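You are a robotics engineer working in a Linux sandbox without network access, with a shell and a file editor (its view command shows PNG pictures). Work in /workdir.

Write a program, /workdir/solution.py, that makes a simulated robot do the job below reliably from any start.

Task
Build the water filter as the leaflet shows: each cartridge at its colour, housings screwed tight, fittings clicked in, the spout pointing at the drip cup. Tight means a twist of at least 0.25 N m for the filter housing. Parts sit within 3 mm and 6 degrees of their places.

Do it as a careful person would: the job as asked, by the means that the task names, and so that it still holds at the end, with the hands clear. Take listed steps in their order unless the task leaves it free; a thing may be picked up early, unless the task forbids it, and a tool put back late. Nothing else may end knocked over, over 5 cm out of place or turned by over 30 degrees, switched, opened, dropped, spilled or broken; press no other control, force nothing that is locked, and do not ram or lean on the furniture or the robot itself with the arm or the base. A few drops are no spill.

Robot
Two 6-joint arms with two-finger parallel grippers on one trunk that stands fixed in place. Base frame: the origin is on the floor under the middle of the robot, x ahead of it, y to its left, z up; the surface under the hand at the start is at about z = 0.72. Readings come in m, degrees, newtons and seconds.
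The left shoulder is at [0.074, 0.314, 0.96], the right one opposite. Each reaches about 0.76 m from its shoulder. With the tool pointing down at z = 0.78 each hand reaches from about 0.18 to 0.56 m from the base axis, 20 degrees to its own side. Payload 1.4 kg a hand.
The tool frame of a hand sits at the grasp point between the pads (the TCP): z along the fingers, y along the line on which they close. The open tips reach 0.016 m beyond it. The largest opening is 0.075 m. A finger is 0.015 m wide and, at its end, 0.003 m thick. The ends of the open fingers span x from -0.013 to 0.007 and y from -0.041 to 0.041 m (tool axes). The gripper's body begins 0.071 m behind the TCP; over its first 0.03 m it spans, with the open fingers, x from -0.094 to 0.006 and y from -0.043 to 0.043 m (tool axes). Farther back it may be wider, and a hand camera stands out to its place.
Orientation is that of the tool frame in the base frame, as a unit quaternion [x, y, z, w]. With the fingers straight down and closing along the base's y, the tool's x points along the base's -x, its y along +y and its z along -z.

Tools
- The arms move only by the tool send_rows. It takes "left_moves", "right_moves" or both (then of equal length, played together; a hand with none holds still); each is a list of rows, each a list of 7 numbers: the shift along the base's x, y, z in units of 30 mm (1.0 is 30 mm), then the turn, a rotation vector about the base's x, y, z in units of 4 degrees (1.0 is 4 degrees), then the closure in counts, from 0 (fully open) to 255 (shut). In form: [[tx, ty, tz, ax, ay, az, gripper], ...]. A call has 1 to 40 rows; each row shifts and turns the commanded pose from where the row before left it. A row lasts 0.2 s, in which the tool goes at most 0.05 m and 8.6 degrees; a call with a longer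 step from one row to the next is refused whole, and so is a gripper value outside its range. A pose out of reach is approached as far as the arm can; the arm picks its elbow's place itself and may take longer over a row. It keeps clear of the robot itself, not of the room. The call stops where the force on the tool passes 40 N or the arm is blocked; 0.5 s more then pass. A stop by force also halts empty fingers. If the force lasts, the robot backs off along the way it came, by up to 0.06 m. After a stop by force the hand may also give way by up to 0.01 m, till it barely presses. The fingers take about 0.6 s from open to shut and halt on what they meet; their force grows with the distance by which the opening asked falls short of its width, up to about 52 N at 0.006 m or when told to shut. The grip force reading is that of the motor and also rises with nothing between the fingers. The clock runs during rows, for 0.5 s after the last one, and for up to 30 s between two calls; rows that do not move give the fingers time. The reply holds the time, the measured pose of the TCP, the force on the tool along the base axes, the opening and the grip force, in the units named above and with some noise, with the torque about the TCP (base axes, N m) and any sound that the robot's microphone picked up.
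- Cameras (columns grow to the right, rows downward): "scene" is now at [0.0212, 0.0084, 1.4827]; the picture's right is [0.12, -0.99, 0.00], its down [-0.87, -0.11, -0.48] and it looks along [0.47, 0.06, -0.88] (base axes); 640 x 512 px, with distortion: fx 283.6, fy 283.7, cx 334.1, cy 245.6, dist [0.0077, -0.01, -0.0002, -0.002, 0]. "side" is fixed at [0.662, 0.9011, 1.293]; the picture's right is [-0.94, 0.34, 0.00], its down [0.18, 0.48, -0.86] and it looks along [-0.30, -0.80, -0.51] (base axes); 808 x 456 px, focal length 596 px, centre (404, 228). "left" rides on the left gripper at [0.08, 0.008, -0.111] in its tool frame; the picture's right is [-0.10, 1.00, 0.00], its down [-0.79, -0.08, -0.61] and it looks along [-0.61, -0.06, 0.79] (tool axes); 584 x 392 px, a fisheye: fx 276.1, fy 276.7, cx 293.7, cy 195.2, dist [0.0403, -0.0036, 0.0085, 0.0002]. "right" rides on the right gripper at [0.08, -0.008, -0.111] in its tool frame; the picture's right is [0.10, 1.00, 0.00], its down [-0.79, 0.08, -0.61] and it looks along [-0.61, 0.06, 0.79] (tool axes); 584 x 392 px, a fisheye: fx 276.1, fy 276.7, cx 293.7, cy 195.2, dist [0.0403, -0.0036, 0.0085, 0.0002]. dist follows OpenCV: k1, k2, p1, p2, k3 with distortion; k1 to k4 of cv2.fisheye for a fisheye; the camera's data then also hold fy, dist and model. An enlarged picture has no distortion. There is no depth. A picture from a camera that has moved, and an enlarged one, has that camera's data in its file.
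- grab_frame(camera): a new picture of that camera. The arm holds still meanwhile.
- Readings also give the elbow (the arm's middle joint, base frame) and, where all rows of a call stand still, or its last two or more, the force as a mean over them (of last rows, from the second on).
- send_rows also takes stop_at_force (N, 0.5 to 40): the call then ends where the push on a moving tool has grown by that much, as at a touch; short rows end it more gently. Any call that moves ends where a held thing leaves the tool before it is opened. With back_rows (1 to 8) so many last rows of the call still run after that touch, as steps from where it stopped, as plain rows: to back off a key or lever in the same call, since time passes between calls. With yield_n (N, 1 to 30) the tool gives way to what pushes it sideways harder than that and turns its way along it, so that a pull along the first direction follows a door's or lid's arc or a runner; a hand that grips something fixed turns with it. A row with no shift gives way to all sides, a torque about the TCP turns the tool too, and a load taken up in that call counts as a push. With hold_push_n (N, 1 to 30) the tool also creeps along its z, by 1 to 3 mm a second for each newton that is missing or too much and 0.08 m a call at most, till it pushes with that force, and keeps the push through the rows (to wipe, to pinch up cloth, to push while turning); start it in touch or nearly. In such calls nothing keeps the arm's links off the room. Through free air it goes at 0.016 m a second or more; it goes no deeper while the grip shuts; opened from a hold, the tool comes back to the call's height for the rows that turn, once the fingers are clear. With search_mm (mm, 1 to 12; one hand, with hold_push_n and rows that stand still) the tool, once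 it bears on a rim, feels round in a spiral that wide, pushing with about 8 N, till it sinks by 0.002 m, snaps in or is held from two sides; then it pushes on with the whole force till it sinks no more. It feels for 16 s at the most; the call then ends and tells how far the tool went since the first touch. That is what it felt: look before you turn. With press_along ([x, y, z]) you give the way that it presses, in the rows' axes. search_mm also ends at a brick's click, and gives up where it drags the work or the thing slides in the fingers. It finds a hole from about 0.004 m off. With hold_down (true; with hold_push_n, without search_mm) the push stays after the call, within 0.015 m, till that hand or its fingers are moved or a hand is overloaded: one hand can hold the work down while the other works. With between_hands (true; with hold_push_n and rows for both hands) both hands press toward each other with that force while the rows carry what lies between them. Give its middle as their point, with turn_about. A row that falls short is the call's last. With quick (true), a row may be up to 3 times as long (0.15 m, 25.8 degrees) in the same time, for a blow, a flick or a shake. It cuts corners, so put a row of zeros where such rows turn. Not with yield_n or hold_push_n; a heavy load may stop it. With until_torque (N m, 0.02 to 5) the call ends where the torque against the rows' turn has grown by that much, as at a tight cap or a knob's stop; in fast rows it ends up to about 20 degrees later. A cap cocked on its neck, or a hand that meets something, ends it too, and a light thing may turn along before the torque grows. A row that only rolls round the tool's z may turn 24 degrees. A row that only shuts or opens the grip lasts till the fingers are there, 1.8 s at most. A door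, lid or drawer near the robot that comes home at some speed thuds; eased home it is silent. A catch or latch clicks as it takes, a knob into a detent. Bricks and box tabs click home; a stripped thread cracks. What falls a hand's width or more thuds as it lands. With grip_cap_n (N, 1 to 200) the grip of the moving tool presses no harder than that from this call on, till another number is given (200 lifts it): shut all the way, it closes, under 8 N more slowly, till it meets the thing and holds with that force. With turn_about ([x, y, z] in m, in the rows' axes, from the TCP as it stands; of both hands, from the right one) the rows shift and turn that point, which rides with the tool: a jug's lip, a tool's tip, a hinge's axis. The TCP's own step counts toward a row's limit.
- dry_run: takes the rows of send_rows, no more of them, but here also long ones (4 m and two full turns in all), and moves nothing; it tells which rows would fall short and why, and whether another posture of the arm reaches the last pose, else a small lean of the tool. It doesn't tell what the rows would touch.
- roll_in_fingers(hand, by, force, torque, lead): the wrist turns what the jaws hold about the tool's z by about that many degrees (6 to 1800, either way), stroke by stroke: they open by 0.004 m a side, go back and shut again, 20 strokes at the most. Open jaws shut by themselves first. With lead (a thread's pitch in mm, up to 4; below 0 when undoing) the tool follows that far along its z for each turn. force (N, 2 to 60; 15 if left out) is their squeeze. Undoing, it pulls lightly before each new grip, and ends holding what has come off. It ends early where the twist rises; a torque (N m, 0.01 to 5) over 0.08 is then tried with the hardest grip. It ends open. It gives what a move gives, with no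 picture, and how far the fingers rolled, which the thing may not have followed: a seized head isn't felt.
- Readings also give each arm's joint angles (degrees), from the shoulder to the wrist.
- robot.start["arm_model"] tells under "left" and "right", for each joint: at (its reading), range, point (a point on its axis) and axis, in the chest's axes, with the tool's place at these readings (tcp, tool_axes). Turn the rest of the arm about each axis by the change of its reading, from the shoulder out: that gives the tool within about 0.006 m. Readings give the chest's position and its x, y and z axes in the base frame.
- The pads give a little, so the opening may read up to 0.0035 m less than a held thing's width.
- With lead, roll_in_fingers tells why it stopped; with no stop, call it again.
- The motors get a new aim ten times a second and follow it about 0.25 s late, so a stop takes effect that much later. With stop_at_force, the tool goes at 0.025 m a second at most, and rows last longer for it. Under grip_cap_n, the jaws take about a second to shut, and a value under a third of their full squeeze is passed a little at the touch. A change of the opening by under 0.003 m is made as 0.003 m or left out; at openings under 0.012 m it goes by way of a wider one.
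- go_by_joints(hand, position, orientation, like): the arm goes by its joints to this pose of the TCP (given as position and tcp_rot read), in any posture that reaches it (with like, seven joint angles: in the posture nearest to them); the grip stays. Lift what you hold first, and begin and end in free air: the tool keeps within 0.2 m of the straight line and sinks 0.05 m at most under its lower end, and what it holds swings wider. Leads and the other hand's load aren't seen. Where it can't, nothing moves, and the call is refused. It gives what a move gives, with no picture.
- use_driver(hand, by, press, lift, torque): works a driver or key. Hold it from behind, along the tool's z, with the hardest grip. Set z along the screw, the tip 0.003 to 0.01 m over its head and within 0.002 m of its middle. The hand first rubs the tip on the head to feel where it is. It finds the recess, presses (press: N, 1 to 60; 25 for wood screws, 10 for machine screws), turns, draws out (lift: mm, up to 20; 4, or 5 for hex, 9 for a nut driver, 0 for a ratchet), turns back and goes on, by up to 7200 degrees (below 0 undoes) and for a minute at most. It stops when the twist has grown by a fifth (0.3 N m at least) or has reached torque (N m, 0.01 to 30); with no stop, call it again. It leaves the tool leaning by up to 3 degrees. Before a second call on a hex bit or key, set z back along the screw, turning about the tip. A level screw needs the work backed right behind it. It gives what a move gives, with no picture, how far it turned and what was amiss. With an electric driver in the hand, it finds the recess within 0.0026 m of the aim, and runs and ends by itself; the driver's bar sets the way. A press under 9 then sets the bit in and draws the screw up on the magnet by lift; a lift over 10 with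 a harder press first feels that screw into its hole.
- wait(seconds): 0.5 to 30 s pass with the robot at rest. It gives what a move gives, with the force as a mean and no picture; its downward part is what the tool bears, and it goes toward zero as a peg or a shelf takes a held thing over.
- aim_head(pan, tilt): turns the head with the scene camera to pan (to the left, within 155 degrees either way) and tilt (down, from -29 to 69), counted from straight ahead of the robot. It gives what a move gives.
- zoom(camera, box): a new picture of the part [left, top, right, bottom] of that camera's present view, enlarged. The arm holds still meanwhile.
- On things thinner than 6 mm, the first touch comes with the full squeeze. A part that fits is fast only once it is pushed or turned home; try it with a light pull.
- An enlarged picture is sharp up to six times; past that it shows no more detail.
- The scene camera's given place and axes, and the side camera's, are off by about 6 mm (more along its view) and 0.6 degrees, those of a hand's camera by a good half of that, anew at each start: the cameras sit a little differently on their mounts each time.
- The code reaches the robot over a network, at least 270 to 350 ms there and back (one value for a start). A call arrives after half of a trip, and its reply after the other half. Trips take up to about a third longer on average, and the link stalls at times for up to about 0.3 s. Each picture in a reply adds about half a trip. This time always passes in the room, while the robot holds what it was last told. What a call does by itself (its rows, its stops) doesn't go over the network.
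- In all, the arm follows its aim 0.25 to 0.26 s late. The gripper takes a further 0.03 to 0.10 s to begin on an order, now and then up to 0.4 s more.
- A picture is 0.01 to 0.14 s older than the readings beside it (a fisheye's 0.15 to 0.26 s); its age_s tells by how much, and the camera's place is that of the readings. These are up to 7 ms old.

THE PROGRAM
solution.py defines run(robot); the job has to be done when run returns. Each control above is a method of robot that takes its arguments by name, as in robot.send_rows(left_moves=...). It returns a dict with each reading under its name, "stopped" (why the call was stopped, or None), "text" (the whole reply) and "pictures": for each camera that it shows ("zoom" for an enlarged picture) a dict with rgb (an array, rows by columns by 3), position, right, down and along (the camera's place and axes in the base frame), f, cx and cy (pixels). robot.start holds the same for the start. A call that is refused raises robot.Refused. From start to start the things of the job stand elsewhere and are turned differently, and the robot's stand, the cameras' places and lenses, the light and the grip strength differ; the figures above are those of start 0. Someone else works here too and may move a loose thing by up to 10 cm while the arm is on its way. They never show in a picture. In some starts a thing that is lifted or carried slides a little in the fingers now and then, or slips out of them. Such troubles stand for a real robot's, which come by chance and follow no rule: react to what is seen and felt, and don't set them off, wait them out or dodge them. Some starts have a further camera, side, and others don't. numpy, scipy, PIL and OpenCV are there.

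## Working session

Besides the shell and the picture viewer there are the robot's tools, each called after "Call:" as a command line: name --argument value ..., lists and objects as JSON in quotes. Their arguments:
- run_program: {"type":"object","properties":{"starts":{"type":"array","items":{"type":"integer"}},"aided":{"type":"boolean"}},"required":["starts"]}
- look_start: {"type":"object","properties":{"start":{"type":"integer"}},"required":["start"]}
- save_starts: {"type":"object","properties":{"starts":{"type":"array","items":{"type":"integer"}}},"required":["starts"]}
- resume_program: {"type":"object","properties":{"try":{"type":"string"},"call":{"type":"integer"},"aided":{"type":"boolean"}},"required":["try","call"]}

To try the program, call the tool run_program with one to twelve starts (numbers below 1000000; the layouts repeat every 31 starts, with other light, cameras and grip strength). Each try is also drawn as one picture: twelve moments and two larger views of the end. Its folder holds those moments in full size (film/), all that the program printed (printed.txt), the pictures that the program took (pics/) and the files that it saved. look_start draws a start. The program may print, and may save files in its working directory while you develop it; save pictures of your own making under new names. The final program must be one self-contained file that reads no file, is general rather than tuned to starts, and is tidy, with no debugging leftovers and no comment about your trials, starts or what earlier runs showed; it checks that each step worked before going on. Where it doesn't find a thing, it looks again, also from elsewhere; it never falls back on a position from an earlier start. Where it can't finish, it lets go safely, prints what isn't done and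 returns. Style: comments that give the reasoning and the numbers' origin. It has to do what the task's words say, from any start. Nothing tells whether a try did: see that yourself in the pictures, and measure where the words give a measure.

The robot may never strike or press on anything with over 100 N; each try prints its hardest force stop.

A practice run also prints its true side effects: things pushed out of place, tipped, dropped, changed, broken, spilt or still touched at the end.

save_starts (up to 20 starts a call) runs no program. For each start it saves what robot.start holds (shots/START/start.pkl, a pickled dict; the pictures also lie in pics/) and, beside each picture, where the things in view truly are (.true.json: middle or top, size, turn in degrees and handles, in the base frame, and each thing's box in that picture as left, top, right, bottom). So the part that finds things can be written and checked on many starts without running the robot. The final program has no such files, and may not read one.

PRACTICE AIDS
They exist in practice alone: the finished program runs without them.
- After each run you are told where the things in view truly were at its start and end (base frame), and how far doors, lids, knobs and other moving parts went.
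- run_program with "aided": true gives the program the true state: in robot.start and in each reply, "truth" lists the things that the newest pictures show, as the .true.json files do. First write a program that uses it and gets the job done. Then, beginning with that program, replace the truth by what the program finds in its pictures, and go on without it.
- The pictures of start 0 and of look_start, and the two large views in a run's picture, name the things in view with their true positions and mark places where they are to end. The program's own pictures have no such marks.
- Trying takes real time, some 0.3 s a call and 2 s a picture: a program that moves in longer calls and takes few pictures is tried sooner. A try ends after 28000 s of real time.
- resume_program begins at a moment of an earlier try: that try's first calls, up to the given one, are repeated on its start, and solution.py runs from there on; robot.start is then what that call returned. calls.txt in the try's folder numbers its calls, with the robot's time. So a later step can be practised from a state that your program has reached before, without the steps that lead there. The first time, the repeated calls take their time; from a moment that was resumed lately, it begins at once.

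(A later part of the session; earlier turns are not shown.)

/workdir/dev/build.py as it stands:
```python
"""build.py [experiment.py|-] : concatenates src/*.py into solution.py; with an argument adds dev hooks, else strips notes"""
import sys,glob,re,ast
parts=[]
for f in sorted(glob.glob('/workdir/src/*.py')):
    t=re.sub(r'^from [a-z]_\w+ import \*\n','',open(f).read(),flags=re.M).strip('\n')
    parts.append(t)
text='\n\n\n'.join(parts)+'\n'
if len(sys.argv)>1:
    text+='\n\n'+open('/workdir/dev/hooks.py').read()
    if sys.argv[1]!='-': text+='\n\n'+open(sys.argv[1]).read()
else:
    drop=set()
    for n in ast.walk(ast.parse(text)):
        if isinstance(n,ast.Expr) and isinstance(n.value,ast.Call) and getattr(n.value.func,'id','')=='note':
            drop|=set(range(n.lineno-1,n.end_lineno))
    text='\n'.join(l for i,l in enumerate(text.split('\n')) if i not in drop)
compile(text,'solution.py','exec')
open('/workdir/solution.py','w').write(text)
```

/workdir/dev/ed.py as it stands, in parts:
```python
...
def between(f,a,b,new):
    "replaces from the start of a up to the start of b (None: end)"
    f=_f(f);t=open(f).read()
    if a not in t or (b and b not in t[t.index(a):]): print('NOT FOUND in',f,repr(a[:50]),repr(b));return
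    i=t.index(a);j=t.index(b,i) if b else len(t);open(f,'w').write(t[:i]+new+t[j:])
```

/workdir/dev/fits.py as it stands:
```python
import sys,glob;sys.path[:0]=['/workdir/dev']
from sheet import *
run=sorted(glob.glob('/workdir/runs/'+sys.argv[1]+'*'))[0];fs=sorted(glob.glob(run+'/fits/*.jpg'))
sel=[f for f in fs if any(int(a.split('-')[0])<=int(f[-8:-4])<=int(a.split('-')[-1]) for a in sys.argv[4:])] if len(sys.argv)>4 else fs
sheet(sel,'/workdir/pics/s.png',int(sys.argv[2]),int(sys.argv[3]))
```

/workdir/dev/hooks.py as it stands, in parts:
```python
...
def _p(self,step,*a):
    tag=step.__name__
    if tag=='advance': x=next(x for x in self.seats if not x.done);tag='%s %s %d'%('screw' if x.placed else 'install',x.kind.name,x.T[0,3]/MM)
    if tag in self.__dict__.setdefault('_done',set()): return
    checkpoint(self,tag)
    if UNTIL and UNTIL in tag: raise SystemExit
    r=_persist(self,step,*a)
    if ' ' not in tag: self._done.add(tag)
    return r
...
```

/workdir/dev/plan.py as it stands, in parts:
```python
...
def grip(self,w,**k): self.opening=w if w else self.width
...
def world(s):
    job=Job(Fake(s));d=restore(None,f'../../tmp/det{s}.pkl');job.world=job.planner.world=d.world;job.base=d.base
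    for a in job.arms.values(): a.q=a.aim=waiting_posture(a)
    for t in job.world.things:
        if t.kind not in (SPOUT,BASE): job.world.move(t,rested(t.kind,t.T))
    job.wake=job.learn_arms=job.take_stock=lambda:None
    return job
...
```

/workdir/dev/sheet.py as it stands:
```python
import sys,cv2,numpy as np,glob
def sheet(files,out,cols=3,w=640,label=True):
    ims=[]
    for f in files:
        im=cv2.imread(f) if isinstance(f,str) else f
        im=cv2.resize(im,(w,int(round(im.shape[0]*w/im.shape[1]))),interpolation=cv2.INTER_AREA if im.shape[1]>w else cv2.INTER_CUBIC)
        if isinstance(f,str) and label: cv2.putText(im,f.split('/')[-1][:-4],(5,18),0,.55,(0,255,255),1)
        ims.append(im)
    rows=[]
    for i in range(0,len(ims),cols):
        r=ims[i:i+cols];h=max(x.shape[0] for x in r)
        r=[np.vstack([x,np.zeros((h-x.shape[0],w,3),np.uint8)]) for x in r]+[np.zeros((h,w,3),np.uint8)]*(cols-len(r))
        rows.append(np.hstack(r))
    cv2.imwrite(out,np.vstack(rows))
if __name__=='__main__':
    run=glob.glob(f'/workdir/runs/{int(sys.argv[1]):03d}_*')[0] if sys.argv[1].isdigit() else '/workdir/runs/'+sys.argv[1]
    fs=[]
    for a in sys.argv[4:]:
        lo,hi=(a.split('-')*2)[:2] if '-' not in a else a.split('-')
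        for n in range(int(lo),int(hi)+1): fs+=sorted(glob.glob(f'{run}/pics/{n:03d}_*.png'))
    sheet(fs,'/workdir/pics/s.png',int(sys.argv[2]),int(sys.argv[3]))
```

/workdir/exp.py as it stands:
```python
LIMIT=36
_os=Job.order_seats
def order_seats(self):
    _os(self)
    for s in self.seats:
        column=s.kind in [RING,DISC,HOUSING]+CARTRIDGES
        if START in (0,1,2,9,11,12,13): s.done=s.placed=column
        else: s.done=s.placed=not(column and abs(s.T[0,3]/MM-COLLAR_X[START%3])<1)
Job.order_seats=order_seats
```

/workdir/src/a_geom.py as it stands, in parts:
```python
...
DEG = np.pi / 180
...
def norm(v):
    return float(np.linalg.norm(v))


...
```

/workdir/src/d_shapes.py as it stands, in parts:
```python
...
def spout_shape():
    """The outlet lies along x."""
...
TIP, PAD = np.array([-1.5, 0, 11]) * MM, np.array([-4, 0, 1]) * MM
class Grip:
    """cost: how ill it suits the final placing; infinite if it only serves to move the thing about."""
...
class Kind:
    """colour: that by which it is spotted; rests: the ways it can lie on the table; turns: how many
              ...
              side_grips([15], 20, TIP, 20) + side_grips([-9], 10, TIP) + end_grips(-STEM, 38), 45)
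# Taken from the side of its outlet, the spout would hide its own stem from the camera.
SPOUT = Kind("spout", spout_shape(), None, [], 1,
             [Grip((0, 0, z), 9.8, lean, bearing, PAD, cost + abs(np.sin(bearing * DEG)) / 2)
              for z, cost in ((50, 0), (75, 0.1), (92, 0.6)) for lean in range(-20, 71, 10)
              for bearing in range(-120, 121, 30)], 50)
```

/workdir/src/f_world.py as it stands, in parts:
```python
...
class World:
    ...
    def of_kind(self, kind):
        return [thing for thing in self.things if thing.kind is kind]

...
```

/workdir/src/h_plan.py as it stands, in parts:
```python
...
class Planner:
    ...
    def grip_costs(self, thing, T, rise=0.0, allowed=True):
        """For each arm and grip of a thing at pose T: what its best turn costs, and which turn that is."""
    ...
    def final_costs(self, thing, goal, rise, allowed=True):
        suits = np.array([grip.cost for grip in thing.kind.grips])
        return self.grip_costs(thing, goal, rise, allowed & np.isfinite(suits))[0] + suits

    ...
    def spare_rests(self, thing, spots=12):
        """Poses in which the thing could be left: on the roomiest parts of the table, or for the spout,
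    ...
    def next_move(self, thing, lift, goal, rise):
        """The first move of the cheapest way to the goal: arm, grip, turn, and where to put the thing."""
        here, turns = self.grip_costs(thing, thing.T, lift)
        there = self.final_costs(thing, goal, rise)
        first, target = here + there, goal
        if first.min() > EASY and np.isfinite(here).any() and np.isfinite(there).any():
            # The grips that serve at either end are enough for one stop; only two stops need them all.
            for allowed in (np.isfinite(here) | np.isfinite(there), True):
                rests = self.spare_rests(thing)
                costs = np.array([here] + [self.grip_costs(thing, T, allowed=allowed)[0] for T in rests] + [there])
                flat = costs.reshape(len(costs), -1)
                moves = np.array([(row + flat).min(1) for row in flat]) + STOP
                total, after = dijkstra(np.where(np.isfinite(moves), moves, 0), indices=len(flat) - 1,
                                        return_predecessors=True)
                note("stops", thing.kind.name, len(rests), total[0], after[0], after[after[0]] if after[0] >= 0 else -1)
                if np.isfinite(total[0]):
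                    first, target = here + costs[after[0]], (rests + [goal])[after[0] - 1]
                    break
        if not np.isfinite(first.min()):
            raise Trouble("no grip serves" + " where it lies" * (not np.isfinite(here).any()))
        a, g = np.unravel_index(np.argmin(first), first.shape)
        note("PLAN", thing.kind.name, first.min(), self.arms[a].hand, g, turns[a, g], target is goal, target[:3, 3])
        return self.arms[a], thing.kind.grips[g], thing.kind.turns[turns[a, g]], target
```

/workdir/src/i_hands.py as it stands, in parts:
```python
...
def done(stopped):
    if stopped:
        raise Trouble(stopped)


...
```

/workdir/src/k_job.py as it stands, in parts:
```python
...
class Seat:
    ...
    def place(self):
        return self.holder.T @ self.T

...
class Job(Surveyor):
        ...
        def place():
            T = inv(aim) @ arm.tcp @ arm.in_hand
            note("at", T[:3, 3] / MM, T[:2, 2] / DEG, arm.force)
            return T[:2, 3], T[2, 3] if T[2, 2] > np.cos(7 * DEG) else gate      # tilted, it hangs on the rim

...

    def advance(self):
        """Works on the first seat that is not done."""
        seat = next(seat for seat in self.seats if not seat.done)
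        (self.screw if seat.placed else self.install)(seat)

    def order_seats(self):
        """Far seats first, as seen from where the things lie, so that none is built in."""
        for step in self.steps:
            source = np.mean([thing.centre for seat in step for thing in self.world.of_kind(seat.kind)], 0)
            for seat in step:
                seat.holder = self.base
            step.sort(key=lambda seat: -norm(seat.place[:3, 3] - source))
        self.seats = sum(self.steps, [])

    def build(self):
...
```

```bash
cd /workdir && cat dev/why.py; cat dev/top.py | head -30
```

```text
import sys;sys.path[:0]=['/workdir/dev']
from plan import *
NAMES=['f%d'%z for z in FINGER_BALLS[:,2]]*2+['b%d,%d'%(x,z) for x,y,z in BODY_BALLS[:,:3]]+['L%d+%.1f'%l for l in LINK_BALLS]
def why(job,thing,n=4,T=None,rise0=0):
    W=job.world;res=[];kind=thing.kind;T0=thing.T
    if T is not None: thing.T=T
    for arm in job.arms.values():
        for gi,g in enumerate(kind.grips):
            if T is not None and not np.isfinite(g.cost): continue
            tcp=thing.T@kind.turns@g.T;rise=np.maximum(rise_for(thing,thing.T,tcp),rise0)
            q=np.stack([arm.joints_for(poses(tcp[:,:3,:3],tcp[:,:3,3]+upward(tcp)*s*rise[:,None])) for s in (0,.5,1)])
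            room=joint_room(q).min(0)
            for k in np.flatnonzero((room>-4*DEG)&(np.abs(tcp[:,2,1])<.66)):
                gap=W.ease(arm,q[:,k],min(g.width+SPARE,OPEN))*MARGINS;sc=(gap-np.where(MARGINS<3.5*MM,0,.3*MARGINS))/MM
                l,b=np.unravel_index(np.argmin(sc),sc.shape);res.append((min(sc.min(),room[k]/DEG-1.5),arm,gi,k,q[l,k],b,l,gap[l,b]/MM,room[k]/DEG,tcp[k],g))
    res.sort(key=lambda r:-r[0]);print(kind.name,thing.centre.round(3),'axis',thing.T[:3,2],len(res))
    for sc,arm,gi,k,q,b,l,gap,room,tcp,g in res[:n]:
        c=balls(arm,q[None],min(g.width+SPARE,OPEN))[1][0,b];ob=min(W.things+W.screens+W.room,key=lambda t:t.shape.distance(apply(inv(t.T),c[None]))[0])
        print('   %s g%d ball %s lvl%d gap %.1f %s room %.0f'%(arm.hand[0],gi,NAMES[b],l,gap,ob.kind.name+(str(W.room.index(ob)) if ob in W.room else ''),room),'z',tcp[:3,2],'q',(q/DEG).round())
    thing.T=T0
if __name__=='__main__':
  for s in sys.argv[1:]:
    job=world(int(s));off.note=lambda *a:None;print('start',s)
    for step in job.steps:
        kinds={seat.kind for seat in step}
        for t in job.world.things:
            if t.kind in kinds:
                c=job.planner.grip_costs(t,t.T)[0].min()
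                if c>2.5: print('%.1f'%c,end=' ');why(job,t,2)
        for seat in step:
            t=[t for t in job.world.of_kind(seat.kind) if t not in [x.thing for x in job.seats]][0];t.T=job.base.T@seat.T;seat.thing=t
            c=job.planner.final_costs(t,t.T,seat.rise+.005).min()
            if c>2.5: print('SEAT %.1f'%c,end=' ');why(job,t,2,t.T,seat.rise+.005)
import sys;sys.path[:0]=['/workdir/dev']
from plan import *
COL={'base':(200,200,200),'seal ring':(0,0,255),'spacer disc':(0,200,0),'housing':(255,160,100),'knob':(255,0,0),'inlet nipple':(0,220,255),'block':(40,90,160),'rack':(40,90,160),'spout':(255,0,255),'drip cup':(30,30,30),'drip grid':(120,120,120)}
def top(job,title,k=.62):
    im=np.full((int(720*k),int(1120*k),3),245,np.uint8);px=lambda p:np.stack([(.54-p[:,1])*1000*k,(.82-p[:,0])*1000*k],1).round().astype(np.int32)
    for t in job.world.screens+job.world.room[1:]:
        c=t.corners
        if t.kind is LEAFLET: c=apply(t.T,[[0,-.211,0],[0,.211,0],[.06,.211,0],[.06,-.211,0],[0,-.211,.3],[0,.211,.3]])
        cv2.polylines(im,[cv2.convexHull(px(np.clip(c,-1,1)))],True,(150,150,150),1)
    for t in sorted(job.world.things,key=lambda t:t.centre[2]):
        pts=apply(t.T,np.vstack([t.shape.rows[:,:3],t.shape.skin[:,:3]]))
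        if t.kind in(SPOUT,RING):
            for u in px(pts): cv2.circle(im,tuple(u.tolist()),1,COL[t.kind.name],-1)
        else: cv2.fillConvexPoly(im,cv2.convexHull(px(pts)),COL.get(t.kind.name,(90,60,60)))
        if t.kind is HOUSING: cv2.fillConvexPoly(im,cv2.convexHull(px(apply(t.T,t.shape.skin[t.shape.skin[:,6]==NAVY,:3]))),(160,40,0))
    for h in SIDE: cv2.circle(im,tuple(px(waist(h)[None]+[.05,0,0])[0].tolist()),5,(0,0,0),1)
    cv2.putText(im,title,(5,20),0,.7,(0,0,0),2);return im
if __name__=='__main__':
    ims=[top(world(int(s)),s) for s in sys.argv[1:]]
    while len(ims)%3: ims.append(ims[0]*0)
    cv2.imwrite('/workdir/pics/s.png',np.vstack([np.hstack(ims[i:i+3]) for i in range(0,len(ims),3)]))
```

```bash
cd /workdir && python3 dev/why.py 12 19 9 2>&1 | cut -c1-170; python3 dev/top.py 12 19 9
```

```text
start 12
SEAT inf seal ring [ 0.46 -0.1   0.76] axis [0. 0. 1.] 516
   r g4 ball f14 lvl0 gap 1.0 base room 19 z [-0.18  0.29 -0.94] q [ 23.  45.  -2.  49.  20. -99.]
   r g4 ball f14 lvl0 gap 1.0 base room 60 z [ 0.32  0.13 -0.94] q [30. 41.  6. 22. -3.  8.]
SEAT inf seal ring [ 0.46 -0.01  0.76] axis [0. 0. 1.] 594
   l g4 ball f14 lvl0 gap 1.0 base room 14 z [-0.05 -0.34 -0.94] q [-35.  65. -40.  55. -18.  62.]
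   r g13 ball f14 lvl0 gap 1.0 base room 49 z [ 0.32  0.13 -0.94] q [33. 48. -6. 28. -4. 11.]
SEAT inf seal ring [0.45 0.07 0.76] axis [0. 0. 1.] 559
   l g4 ball f14 lvl0 gap 1.0 base room 56 z [ 0.33  0.07 -0.94] q [-29.  41.   7.  26.  13. -39.]
   r g4 ball f14 lvl0 gap 1.0 base room 10 z [ 0.32  0.13 -0.94] q [ 47.  67. -44.  47.  -8.  24.]
SEAT 3.4 drip grid [ 0.54 -0.05  0.75] axis [0. 0. 1.] 20
   r g9 ball b-10,-72 lvl1 gap 4.3 housing room 12 z [-0.01  0.34 -0.94] q [ 18.  63. -34.  55.  19. 106.]
   r g14 ball b-80,-72 lvl0 gap 3.7 housing room 15 z [-0.02  0.5  -0.87] q [ 23.  66. -39.  51.  28. -66.]
start 19
SEAT inf seal ring [0.47 0.13 0.76] axis [0. 0. 1.] 469
   l g4 ball f14 lvl0 gap 1.0 base room 61 z [ 0.34 -0.02 -0.94] q [-20.  40.   9.  21.   6. -16.]
   l g4 ball f14 lvl0 gap 1.0 base room 26 z [ 0.13  0.31 -0.94] q [-25.  44.   0.  46.  20. -92.]
SEAT inf seal ring [0.47 0.04 0.76] axis [0. 0. 1.] 543
   l g4 ball f14 lvl0 gap 1.0 base room 50 z [ 0.29 -0.19 -0.94] q [-29.  48.  -6.  27.  -1.   4.]
   l g4 ball f14 lvl0 gap 1.0 base room 52 z [ 0.31 -0.13 -0.94] q [-29.  47.  -4.  27.   2.  -6.]
SEAT inf seal ring [ 0.46 -0.04  0.76] axis [0. 0. 1.] 559
   l g4 ball f14 lvl0 gap 1.0 base room 10 z [ 0.19  0.29 -0.94] q [ -43.   67.  -44.   70.   20. -101.]
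   r g13 ball f14 lvl0 gap 1.0 base room 38 z [ 0.08  0.33 -0.94] q [ 28.  54. -18.  40.  15. -47.]
inf carbon cartridge [0.39 0.26 0.78] axis [-0. -0.  1.] 568
   l g23 ball f-21 lvl0 gap 3.9 sediment cartridge room 19 z [-0.17  0.3  -0.94] q [-18.  44.   1.  59.  13.  40.]
   l g27 ball f-38 lvl0 gap 3.5 sediment cartridge room 38 z [ 0.49  0.41 -0.77] q [-18.  16.  47.   3.  33. -51.]
start 9
SEAT inf seal ring [ 0.43 -0.14  0.76] axis [0. 0. 1.] 524
   r g4 ball f14 lvl0 gap 1.0 base room 62 z [ 0.22  0.26 -0.94] q [ 25.  32.  23.  16.   8. -23.]
   r g13 ball f14 lvl0 gap 1.0 base room 54 z [ 0.26 -0.22 -0.94] q [ 24.  33.  20.  27. -18.  63.]
SEAT inf seal ring [ 0.43 -0.05  0.76] axis [0. 0. 1.] 645
   r g4 ball f14 lvl0 gap 1.0 base room 53 z [ 0.34 -0.   -0.94] q [ 38.  45.  -1.  29. -12.  36.]
   r g4 ball f14 lvl0 gap 1.0 base room 55 z [ 0.06  0.34 -0.94] q [ 34.  39.   9.  26.  14. -44.]
SEAT inf seal ring [0.43 0.04 0.76] axis [0. 0. 1.] 659
   l g13 ball f14 lvl0 gap 1.0 base room 59 z [ 0.26 -0.22 -0.94] q [-39.  42.   5.  22.  -0.   1.]
   r g4 ball f14 lvl0 gap 1.0 base room 38 z [-0.12  0.32 -0.94] q [ 41.  52. -14.  44.  19. -68.]
SEAT 3.2 drip grid [ 0.51 -0.09  0.75] axis [0. 0. 1.] 24
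   r g9 ball b-10,-72 lvl0 gap 4.3 housing room 14 z [ 0.    0.34 -0.94] q [ 14.  55. -13.  42.  19. 104.]
   r g12 ball b-80,-72 lvl0 gap 3.9 housing room 4 z [-0.   -0.17 -0.98] q [ 24.  63. -34.  65.  -9. 114.]
```

View /workdir/pics/s.png

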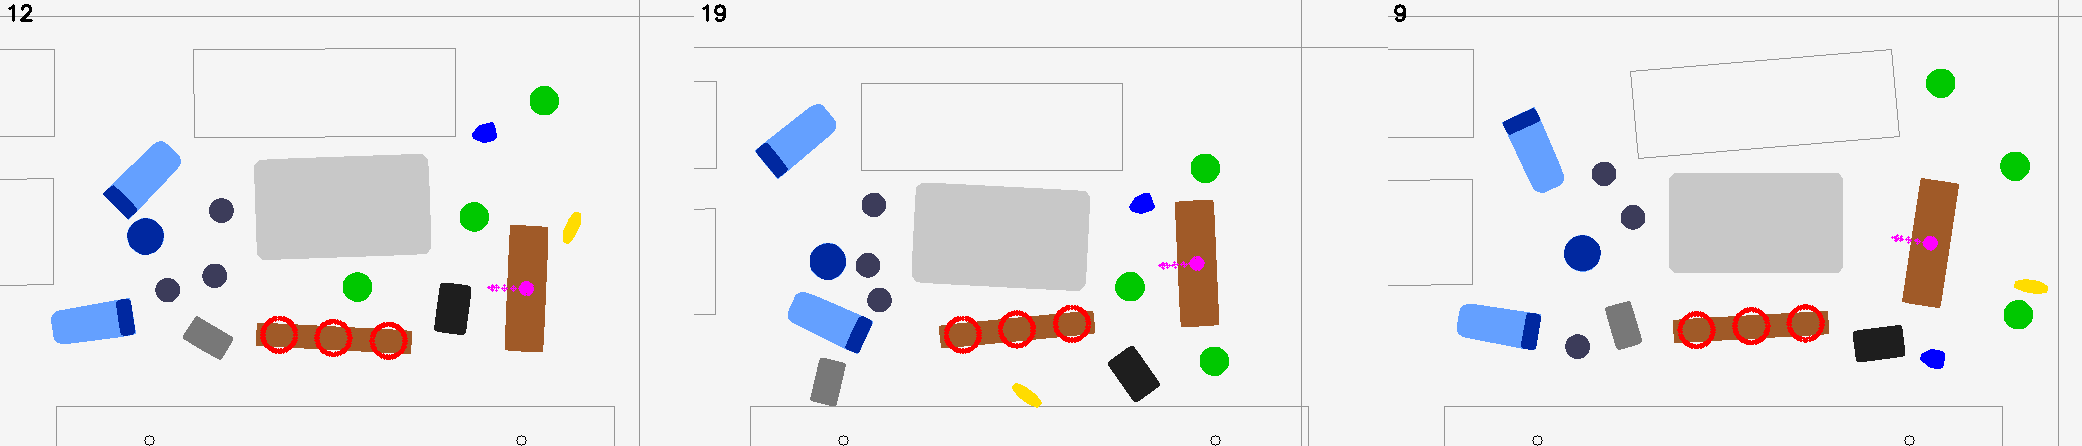

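```bash
cd /workdir && cat > dev/x13.py <<'E'
import sys;sys.path[:0]=['/workdir/dev']
from plan import *
off.note=lambda *a:None
PAR=[(z,l,b) for z in (50,75,92) for l in range(-20,71,10) for b in range(-180,180,30)]
SPOUT.grips=[Grip((0,0,z),9.8,l,b,PAD,0) for z,l,b in PAR]
for s in sys.argv[1:]:
    job=world(int(s))
    for seat in job.seats[:-1]:
        t=[t for t in job.world.of_kind(seat.kind) if t not in [x.thing for x in job.seats]][0];t.T=job.base.T@seat.T;seat.thing=t;t.holder=job.base
    seat=job.seats[-1];t=job.world.of_kind(SPOUT)[0]
    here=job.planner.grip_costs(t,t.T,.045)[0];there=job.planner.final_costs(t,job.base.T@seat.T,seat.rise+.005)
    st=np.array([job.planner.grip_costs(t,T)[0] for T in job.planner.spare_rests(t)])
    def show(c): return ' '.join('%s%d:%.1f'%('lr'[a],b,m) for a in (0,1) for b in range(-180,180,30) for m in [min(c[a,i] for i,p in enumerate(PAR) if p[2]==b)] if m<6)
    print(s,'\n here ',show(here),'\n there',show(there),'\n both ',show(here+there),'\n stand+there',show(st.min(0)+there))
E
python3 dev/x13.py 12 9 16 0 2>&1 | cut -c1-200
```

```text
12 
 here  r-180:0.4 r-150:1.3 r-120:2.1 r-60:1.8 r-30:0.7 r0:0.4 r150:1.0 
 there l-180:0.8 l0:0.4 r-180:1.6 
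 both   
 stand+there r-180:2.8
9 
 here  r-180:0.4 r-150:0.8 r-60:1.3 r-30:0.6 r0:0.3 r150:1.0 
 there l0:0.4 r-180:0.9 r0:1.3 
 both  r-180:2.1 r0:2.1 
 stand+there l0:1.9 r-180:1.7 r0:2.1
16 
 here  l-180:1.7 r-180:0.4 r-150:0.8 r-120:2.6 r-60:1.5 r-30:0.5 r0:0.3 
 there l-180:0.6 l0:0.7 r-180:1.2 
 both   
 stand+there l0:1.2 r-180:2.5
0 
 here  l-180:1.6 r-180:0.4 r-150:0.8 r-120:2.5 r-60:1.7 r-30:0.5 r0:0.3 
 there l-180:0.5 l-60:0.9 l0:1.1 l120:2.2 l150:0.9 r-60:0.8 r-30:0.5 r0:0.3 
 both  l-180:2.8 r-60:2.4 r-30:1.0 r0:0.5 
 stand+there l-180:2.5 l-60:2.0 r-60:1.9 r-30:1.0 r0:0.5
```

```bash
cd /workdir && cat n; grep -n "spout" runs/034_start12/notes.txt | cut -c1-140 | tail -8; awk '/install spout/{f=1} f' runs/034_start12/notes.txt | cut -c1-150 | head -40
```

```text
#!/bin/bash
# n RUN FROM TO [exclude-regex]
awk -F'[# ]' -v a=$2 -v b=$3 '$2>=a && $2<=b' runs/$1/notes.txt | grep -v -E " (find|among|${4:-zzzz}) " | python3 -c "
import sys,re
for l in sys.stdin:
    l=re.sub(r'; the commanded pose.*|\(the readings.*','',l.rstrip());l=re.sub(r' \d+s ',' ',l,count=1)
    l=re.sub(r'\[[^\]]*\]',lambda m:'['+' '.join(('%.1f'%float(x)).replace('.0','').replace('-0','0') if abs(float(x))<.05 or abs(float(x))>=.95 and '.0' in '%.1f'%float(x) and 0 else ('%.1f'%float(x)).removesuffix('.0') for x in m[0][1:-1].split())+']' if re.fullmatch(r'[\[\]\d. e+-]*',m[0]) and 'PLAN' not in l else m[0],l)
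    print(re.sub(r' sh [\d.]+','',l).replace(' sup ',' ')[:140])
"
324:#563 1151s among spout 0.27 [ 0.37 -0.31  0.74] -130.37 [(0.23, -142), (0.2, -148), (0.25, -138), (0.27, -130), (0.26, -135), (0.26, -15
325:#565 1156s among spout 0.25 [ 0.37 -0.31  0.74] 175.02 [(0.2, -142), (0.21, -138), (0.17, -148), (0.23, -130), (0.22, -135), (0.22, 178)
326:#602 1199s among spout 0.19 [ 0.36 -0.32  0.74] 154.95 [(0.15, -143), (0.14, -148), (0.19, 155), (0.17, -157), (0.17, -164), (0.16, -138
327:#639 1251s among spout 0.18 [ 0.36 -0.31  0.74] -157.59 [(0.14, -152), (0.18, -144), (0.18, -145), (0.16, -164), (0.16, -139), (0.18, -1
328:#639 1251s TROUBLE advance the spout is not found
329:#643 1271s among spout 0.23 [ 0.36 -0.32  0.74] 34.28 [(0.19, 46), (0.21, 46), (0.23, 34), (0.2, 20), (0.15, 62), (0.18, 48), (0.19, 67)
330:#645 1277s among spout 0.2 [ 0.37 -0.31  0.74] 61.48 [(0.19, 67), (0.2, 61), (0.19, 46), (0.17, 46), (0.16, 20), (0.19, 34), (0.17, 49),
331:#647 1282s among spout 0.2 [ 0.36 -0.31  0.74] 179.22 [(0.19, -13), (0.2, -6), (0.2, 179), (0.15, -128), (0.19, 1), (0.19, -173), (0.14,
#295 717s CHECKPOINT install spout 45 cpu 128
#295 717s stops spout 12 6.56 11 13
#295 717s PLAN spout 0.93 right 270 0 False [ 0.36 -0.31  0.74]
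#299 727s block sup 0.98 n 189 sh 0.77 [ 0.29 -0.1  -0.41 -0.01 -0.03 -0.02]
#299 727s loose sup 0.83 n 129 sh 0.88 [-0.27  0.28 -0.04 -0.36  0.2  -1.67] 1.0
#300 731s land [-0.5  -1.03  0.21]
#302 736s grip 8.6 49.9 [-0.54 -0.81  0.17 -0.03 -0.09 -0.14]
#304 740s held sup 0.88 n 133 sh 0.83 [-0.27 -0.66 -1.74 -1.79  0.51 -0.66]
#306 743s held sup 0.76 n 123 sh 0.77 [ 1.13 -0.53 -8.81  5.14  1.46 -2.92]
#306 743s block sup 0.99 n 186 sh 0.77 [ 0.27 -0.53  0.51  0.06  0.06 -0.02]
#307 747s land [-0.92 -0.7  -0.79]
#308 747s held sup 0.73 n 124 sh 0.73 [ 4.64 -8.38  2.71 -4.66 -2.71 -0.41]
#308 747s block sup 0.97 n 191 sh 0.79 [ 1.25 -0.08 -0.17 -0.02 -0.1   0.05]
#309 753s at [-0.19 -0.52  9.16] [0.04 0.05] [-0.7 -0.6 -0.5]
#310 753s held sup 0.75 n 115 sh 0.68 [-0.46 -0.08  1.19 -0.07  0.05 -0.33]
#310 753s at [-0.06 -0.07 10.35] [ 0.08 -0.03] [-0.7 -0.6 -0.5]
#313 762s PLAN spout 2.64 right 342 0 True [0.54 0.03 0.76]
#317 767s block sup 0.94 n 113 sh 0.58 [-0.2   0.59  1.19  0.06  0.07 -0.17]
#317 767s loose sup 0.04 n 150 sh 0.81 [-0.27 -0.19  0.24  0.56 -0.35  1.19] 1.0
#317 767s TROUBLE advance it is not where it was
#321 777s among spout 0.25 [ 0.36 -0.31  0.74] 168.55 [(0.21, 166), (0.25, 169), (0.22, 32), (0.22, 14), (0.24, 161), (0.21, 36), (0.2, 149), (0.23, 1
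#323 782s among spout 0.24 [ 0.36 -0.31  0.74] 168.27 [(0.22, 152), (0.24, 168), (0.22, 161), (0.22, 146), (0.22, 165), (0.2, 145), (0.17, 32), (0.14,
#325 787s among spout 0.22 [ 0.36 -0.31  0.74] 168.21 [(0.22, 168), (0.21, 165), (0.19, 152), (0.18, 161), (0.17, 19), (0.16, 14), (0.19, 146), (0.18,
#362 830s among spout 0.33 [ 0.37 -0.3   0.74] 177.07 [(0.17, 159), (0.2, 153), (0.15, 144), (0.24, 151), (0.18, 167), (0.33, 177), (0.15, 138), (0.14
#393 877s among spout 0.24 [ 0.37 -0.3   0.74] 150.86 [(0.18, 159), (0.22, 153), (0.18, 144), (0.16, -164), (0.17, -156), (0.24, 151), (0.15, -153), (
#393 877s TROUBLE advance the spout is not found
#397 895s among spout 0.28 [ 0.36 -0.31  0.74] -171.0 [(0.28, -171), (0.23, -133), (0.22, -178), (0.26, -166), (0.23, -162), (0.18, -132), (0.18, -123
#399 902s among spout 0.3 [ 0.37 -0.31  0.75] 179.07 [(0.26, -173), (0.25, 179), (0.3, 179), (0.26, -166), (0.25, -12), (0.2, -24), (0.26, -14), (0.23
#401 909s among spout 0.25 [ 0.37 -0.31  0.75] 179.07 [(0.22, -173), (0.21, 179), (0.25, 179), (0.23, -166), (0.17, -162), (0.21, -12), (0.18, -24), (
#438 952s among spout 0.2 [ 0.36 -0.31  0.75] -179.9 [(0.18, -171), (0.16, 155), (0.2, -166), (0.14, 151), (0.17, -161), (0.2, -180), (0.16, 142), (0.
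#475 1007s among spout 0.26 [ 0.36 -0.3   0.74] 176.58 [(0.16, 154), (0.16, -171), (0.13, -156), (0.15, -160), (0.17, -165), (0.26, 177), (0.17, -180)
#475 1007s TROUBLE advance the spout is not found
#479 1029s among spout 0.35 [ 0.36 -0.3   0.75] -145.69 [(0.27, -151), (0.28, -154), (0.23, -154), (0.35, -146), (0.3, 67), (0.31, -139), (0.34, 57), 
#481 1033s among spout 0.29 [ 0.36 -0.3   0.75] -145.7 [(0.25, -154), (0.23, -154), (0.23, -151), (0.29, -146), (0.28, 57), (0.22, -162), (0.26, 58), 
#483 1038s among spout 0.24 [ 0.36 -0.3   0.75] -145.7 [(0.22, -154), (0.19, -154), (0.18, -151), (0.2, -162), (0.21, -169), (0.24, -146), (0.19, 161)
#520 1081s among spout 0.21 [ 0.36 -0.32  0.74] 149.96 [(0.19, 157), (0.16, -155), (0.15, -163), (0.19, -168), (0.21, 150), (0.18, -155), (0.15, -151)
#557 1129s among spout 0.31 [ 0.36 -0.3   0.74] 175.15 [(0.17, -168), (0.17, 149), (0.31, 175), (0.15, -163), (0.18, 150), (0.15, -158), (0.17, 147), 
#557 1129s TROUBLE advance the spout is not found
#561 1147s among spout 0.22 [ 0.36 -0.31  0.74] -165.04 [(0.22, -148), (0.2, -143), (0.19, -154), (0.2, -138), (0.22, -153), (0.22, -165), (0.18, -134
#563 1151s among spout 0.27 [ 0.37 -0.31  0.74] -130.37 [(0.23, -142), (0.2, -148), (0.25, -138), (0.27, -130), (0.26, -135), (0.26, -158), (0.23, -12
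```

```bash
cd /workdir && python3 dev/fits.py 034_start12 4 420 299 304 306 308 >/dev/null; cat src/b_kin.py | sed -n 1,96p; grep -n "def attitude" -A14 src/*.py
```

```text
from a_geom import *

# ----------------------------------------------------------------------------------------------
# Kinematics (link lengths and ranges from robot.start["arm_model"], the same for both arms)
# ----------------------------------------------------------------------------------------------
# Angles: waist, shoulder, elbow, wrist pitch, wrist yaw, roll; all zero with the upper arm upright
# and the forearm and tool pointing ahead. Every function takes stacks of angles or poses.
SIDE = {"left": 1.0, "right": -1.0}
AXES = (2, 1, 1, 1, 2, 0)
LINKS = np.array([[.02, 0, 0], [0, 0, .264], [.245, 0, .06], [.074, 0, 0], [0, 0, 0], [.1663, 0, -.044]])
TOOL = np.array([[0, 0, 1.0], [0, 1, 0], [-1, 0, 0]])
# The elbow is straight at -76 degrees and the wrist locks at a yaw of 90: both ranges stop short.
LOW = np.array([-140, -88, -58, -88, -82, -118]) * DEG
HIGH = np.array([140, 118, 85, 88, 82, 118]) * DEG


def waist(hand):
    return np.array([0.06, 0.3 * SIDE[hand], 0.96])


def spin(axis, angle):
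    """Rotation matrices about a coordinate axis."""
    angle = np.asarray(angle, float)
    R = np.zeros(angle.shape + (3, 3))
    i, j = (axis + 1) % 3, (axis + 2) % 3
    R[..., axis, axis] = 1
    R[..., i, i] = R[..., j, j] = np.cos(angle)
    R[..., j, i] = np.sin(angle)
    R[..., i, j] = -R[..., j, i]
    return R


def poses(R, p):
    shape = np.broadcast_shapes(np.shape(R)[:-2], np.shape(p)[:-1])
    T = np.zeros(shape + (4, 4))
    T[..., :3, :3], T[..., :3, 3], T[..., 3, 3] = R, p, 1
    return T


def chain(hand, q):
    """Tool pose, and each joint's place and frame."""
    q = np.asarray(q, float)
    p, R = np.broadcast_to(waist(hand), q.shape[:-1] + (3,)), np.eye(3)
    places, frames = [], []
    for k in range(6):
        R = R @ spin(AXES[k], q[..., k])
        places.append(p)
        frames.append(R)
        p = p + R @ LINKS[k]
    return poses(R @ TOOL, p), np.stack(places, -2), np.stack(frames, -3)


def forward(hand, q):
    return chain(hand, q)[0]


def backward(hand, T):
    """Joint angles for a tool pose, with the elbow up; NaN where it is out of reach."""
    R = T[..., :3, :3] @ TOOL.T
    wrist = T[..., :3, 3] - R @ LINKS[5] - waist(hand)
    q0 = np.arctan2(wrist[..., 1], wrist[..., 0])
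    M = spin(2, -q0) @ R
    pitch = np.arctan2(-M[..., 2, 0], M[..., 0, 0])
    r = np.hypot(wrist[..., 0], wrist[..., 1]) - LINKS[0, 0] - LINKS[3, 0] * np.cos(pitch)
    z = wrist[..., 2] + LINKS[3, 0] * np.sin(pitch)
    d, upper, fore = np.hypot(r, z), norm(LINKS[1]), norm(LINKS[2])
    with np.errstate(invalid="ignore"):
        q1 = np.arctan2(r, z) - np.arccos((d * d + upper ** 2 - fore ** 2) / (2 * d * upper))
        bend = np.arccos((d * d - upper ** 2 - fore ** 2) / (2 * upper * fore))
    q2 = bend - np.arctan2(LINKS[2, 0], LINKS[2, 2])
    return np.stack([q0, q1, q2, wrap(pitch - q1 - q2), np.arcsin(np.clip(M[..., 1, 0], -1, 1)),
                     np.arctan2(-M[..., 1, 2], M[..., 1, 1])], -1)


def jacobian(hand, q, point):
    """Shift of a point riding with the tool, and the tool's turn, for a turn of each joint."""
    _, places, frames = chain(hand, q)
    axes = frames[np.arange(6), :, AXES]
    return np.vstack([np.cross(axes, point - places).T, axes.T])


def weight_torques(hand, q):
    """Rough torque of the arm's own weight on each joint (N m); only its shape over q matters."""
    T, places, frames = chain(hand, q)
    axes = frames[np.arange(6), :, AXES]
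    torques = np.zeros(6)
    for centre, mass, last in (((places[1] + places[2]) / 2, 1.1, 1), ((places[2] + places[3]) / 2, 0.7, 2),
                               (places[4], 0.45, 3), ((places[5] + T[:3, 3]) / 2, 1.0, 5)):
        lever = centre - places[:last + 1]
        torques[:last + 1] -= 9.81 * mass * (axes[:last + 1, 0] * lever[:, 1] - axes[:last + 1, 1] * lever[:, 0])
    return torques


def attitude(bearing, lean, roll=0.0):
    """The tool pointing down, leant toward a bearing (the camera goes low), then rolled."""
    return spin(2, bearing) @ spin(1, np.pi / 2 - np.asarray(lean)) @ TOOL @ spin(2, roll)
src/b_kin.py:94:def attitude(bearing, lean, roll=0.0):
src/b_kin.py-95-    """The tool pointing down, leant toward a bearing (the camera goes low), then rolled."""
src/b_kin.py-96-    return spin(2, bearing) @ spin(1, np.pi / 2 - np.asarray(lean)) @ TOOL @ spin(2, roll)
```

View /workdir/pics/s.png

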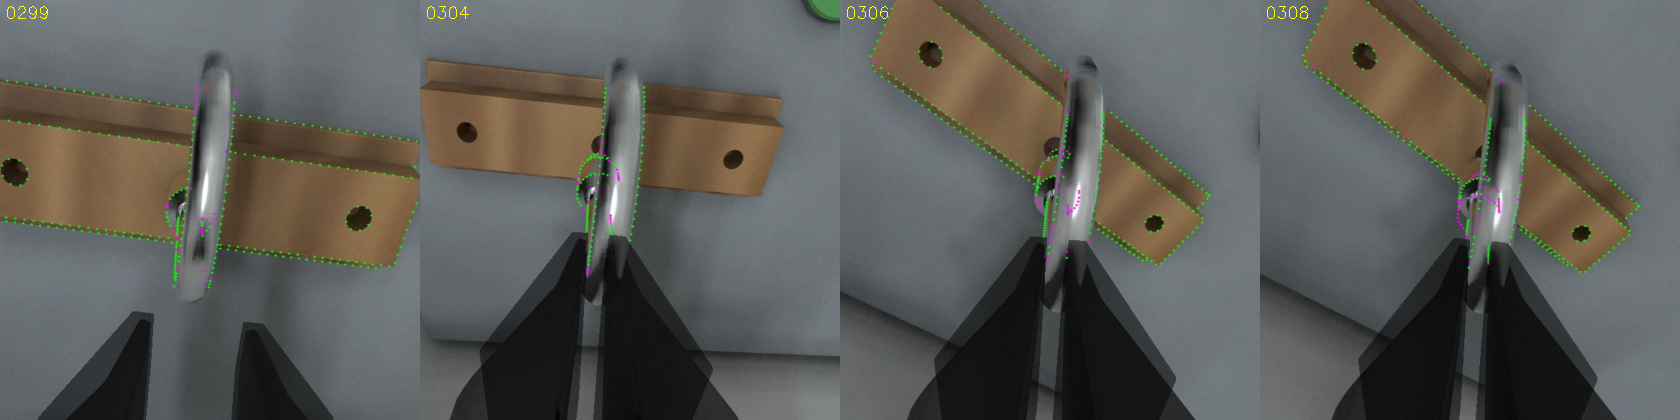

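```bash
cd /workdir && ./e <<'E'
between('d','# Taken from the side of its outlet',None,'''# Taken from the side of its outlet, the spout hides its own stem from the camera: a last resort.
SPOUT = Kind("spout", spout_shape(), None, [], 1,
             [Grip((0, 0, z), 9.8, lean, bearing, PAD, cost + abs(np.sin(bearing * DEG)) / 2 + 1.5 * (bearing == 180))
              for z, cost in ((50, 0), (75, 0.1), (92, 0.6)) for lean in range(-20, 71, 10)
              for bearing in (*range(-120, 121, 30), 180)], 50)
''')
sub('h','''        there = self.final_costs(thing, goal, rise)
        first, target''','''        if thing.kind is SPOUT:     # wherever it goes, its stem has to find a hole
            here += [grip.cost for grip in SPOUT.grips]
        there = self.final_costs(thing, goal, rise)
        first, target''')
between('k','    def advance(self):','    def order_seats','''    def advance(self):
        """Works on the first seat that is not done. If its thing can't be had, the step's others go first."""
        step, seat = next((step, seat) for step in self.steps for seat in step if not seat.done)
        try:
            (self.screw if seat.placed else self.install)(seat)
        except Trouble:
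            step.sort(key=lambda other: other is seat and not seat.thing)
            raise

''')
sub('k','''            step.sort(key=lambda seat: -norm(seat.place[:3, 3] - source))
        self.seats = sum(self.steps, [])
''','''            step.sort(key=lambda seat: -norm(seat.place[:3, 3] - source))
''')
sub('dev/hooks.py',"x=next(x for x in self.seats if not x.done)","x=next(x for st in self.steps for x in st if not x.done)")
E
python3 dev/build.py - && (python3 dev/plan.py 9 12 > /tmp/p1.txt 2>&1 & python3 dev/plan.py 16 19 > /tmp/p2.txt 2>&1; wait); cat /tmp/p1.txt /tmp/p2.txt | cut -c1-620
```

```text
9 cpu 17 rows 3166 ring:0.8r1 ring:0.8l13 ring:0.8r1 cart:1.1r30 cart:1.1r30 cart:1.1l30 disc:0.8r5 disc:1.1r5 disc:1.4r6 hous:1.2r31 S0.9r10/210 hous:1.6l33 S1.1r29/150 hous:0.6l57> hous:1.1l32 S1.1l29/150 cup:0.8r22 grid:4.5r12 knob:0.7r15> knob:1.0l12 nipp:2.7r12> nipp:3.5r11 spou:3.3r204
12 cpu 14 rows 3409 ring:0.7r9 ring:0.7l9 ring:0.7r0 cart:1.3l29 cart:1.1r31 cart:1.1r31 disc:0.7l5 disc:0.7r5 disc:0.7r6 hous:1.0l33 S1.1r40/150 hous:1.2l31 S1.2r29/139 hous:1.7l14 S1.1l29/150 cup:0.5r39> cup:1.2r24 grid:0.7l9> grid:3.1l16 knob:1.8r37> knob:0.9l12 nipp:1.2r36> nipp:1.0r12 spou:1.9r214> spou:7.0r279
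16 cpu 14 rows 3340 ring:0.7l1 ring:0.8l10 ring:0.8r10 cart:1.2l30 cart:1.1l30 cart:1.7l28 disc:0.8r6 disc:0.7r5 disc:0.7r0 hous:1.1l32 S1.1r40/150 hous:1.2l31 S1.0l10/210 hous:0.6l51> hous:1.1l32 S1.0l10/210 cup:0.8r23 grid:2.6l10 knob:1.5r35> knob:1.0l12 nipp:1.7r20> nipp:2.0r12 spou:1.1r264> spou:2.1l174
19 cpu 14 rows 3002 ring:0.7l9 ring:0.8r10 ring:0.8l1 cart:1.2l29 !no grip serves where i! cart:1.2r30 cart:1.1r30 disc:0.8r6 disc:0.9l6 disc:1.0r4 hous:1.3l31 S1.2r40/140 hous:1.2l31 S1.2l29/140 hous:0.7l52> hous:1.1l32 S1.1l29/150 cup:1.2l19 grid:2.7l10 nipp:1.4l19> nipp:1.0l12 knob:0.5r14> knob:1.4r12 spou:1.5r144
```

```bash
cd /workdir && echo "LIMIT=88" > exp.py && python3 dev/build.py exp.py && df -h /workdir /tmp | cat && du -sh runs
```

```text
Filesystem      Size  Used Avail Use% Mounted on
/dev/vda        252G  6.2G   76G   8% /
/dev/vda        252G  6.2G   76G   8% /
4.5G	runs
```

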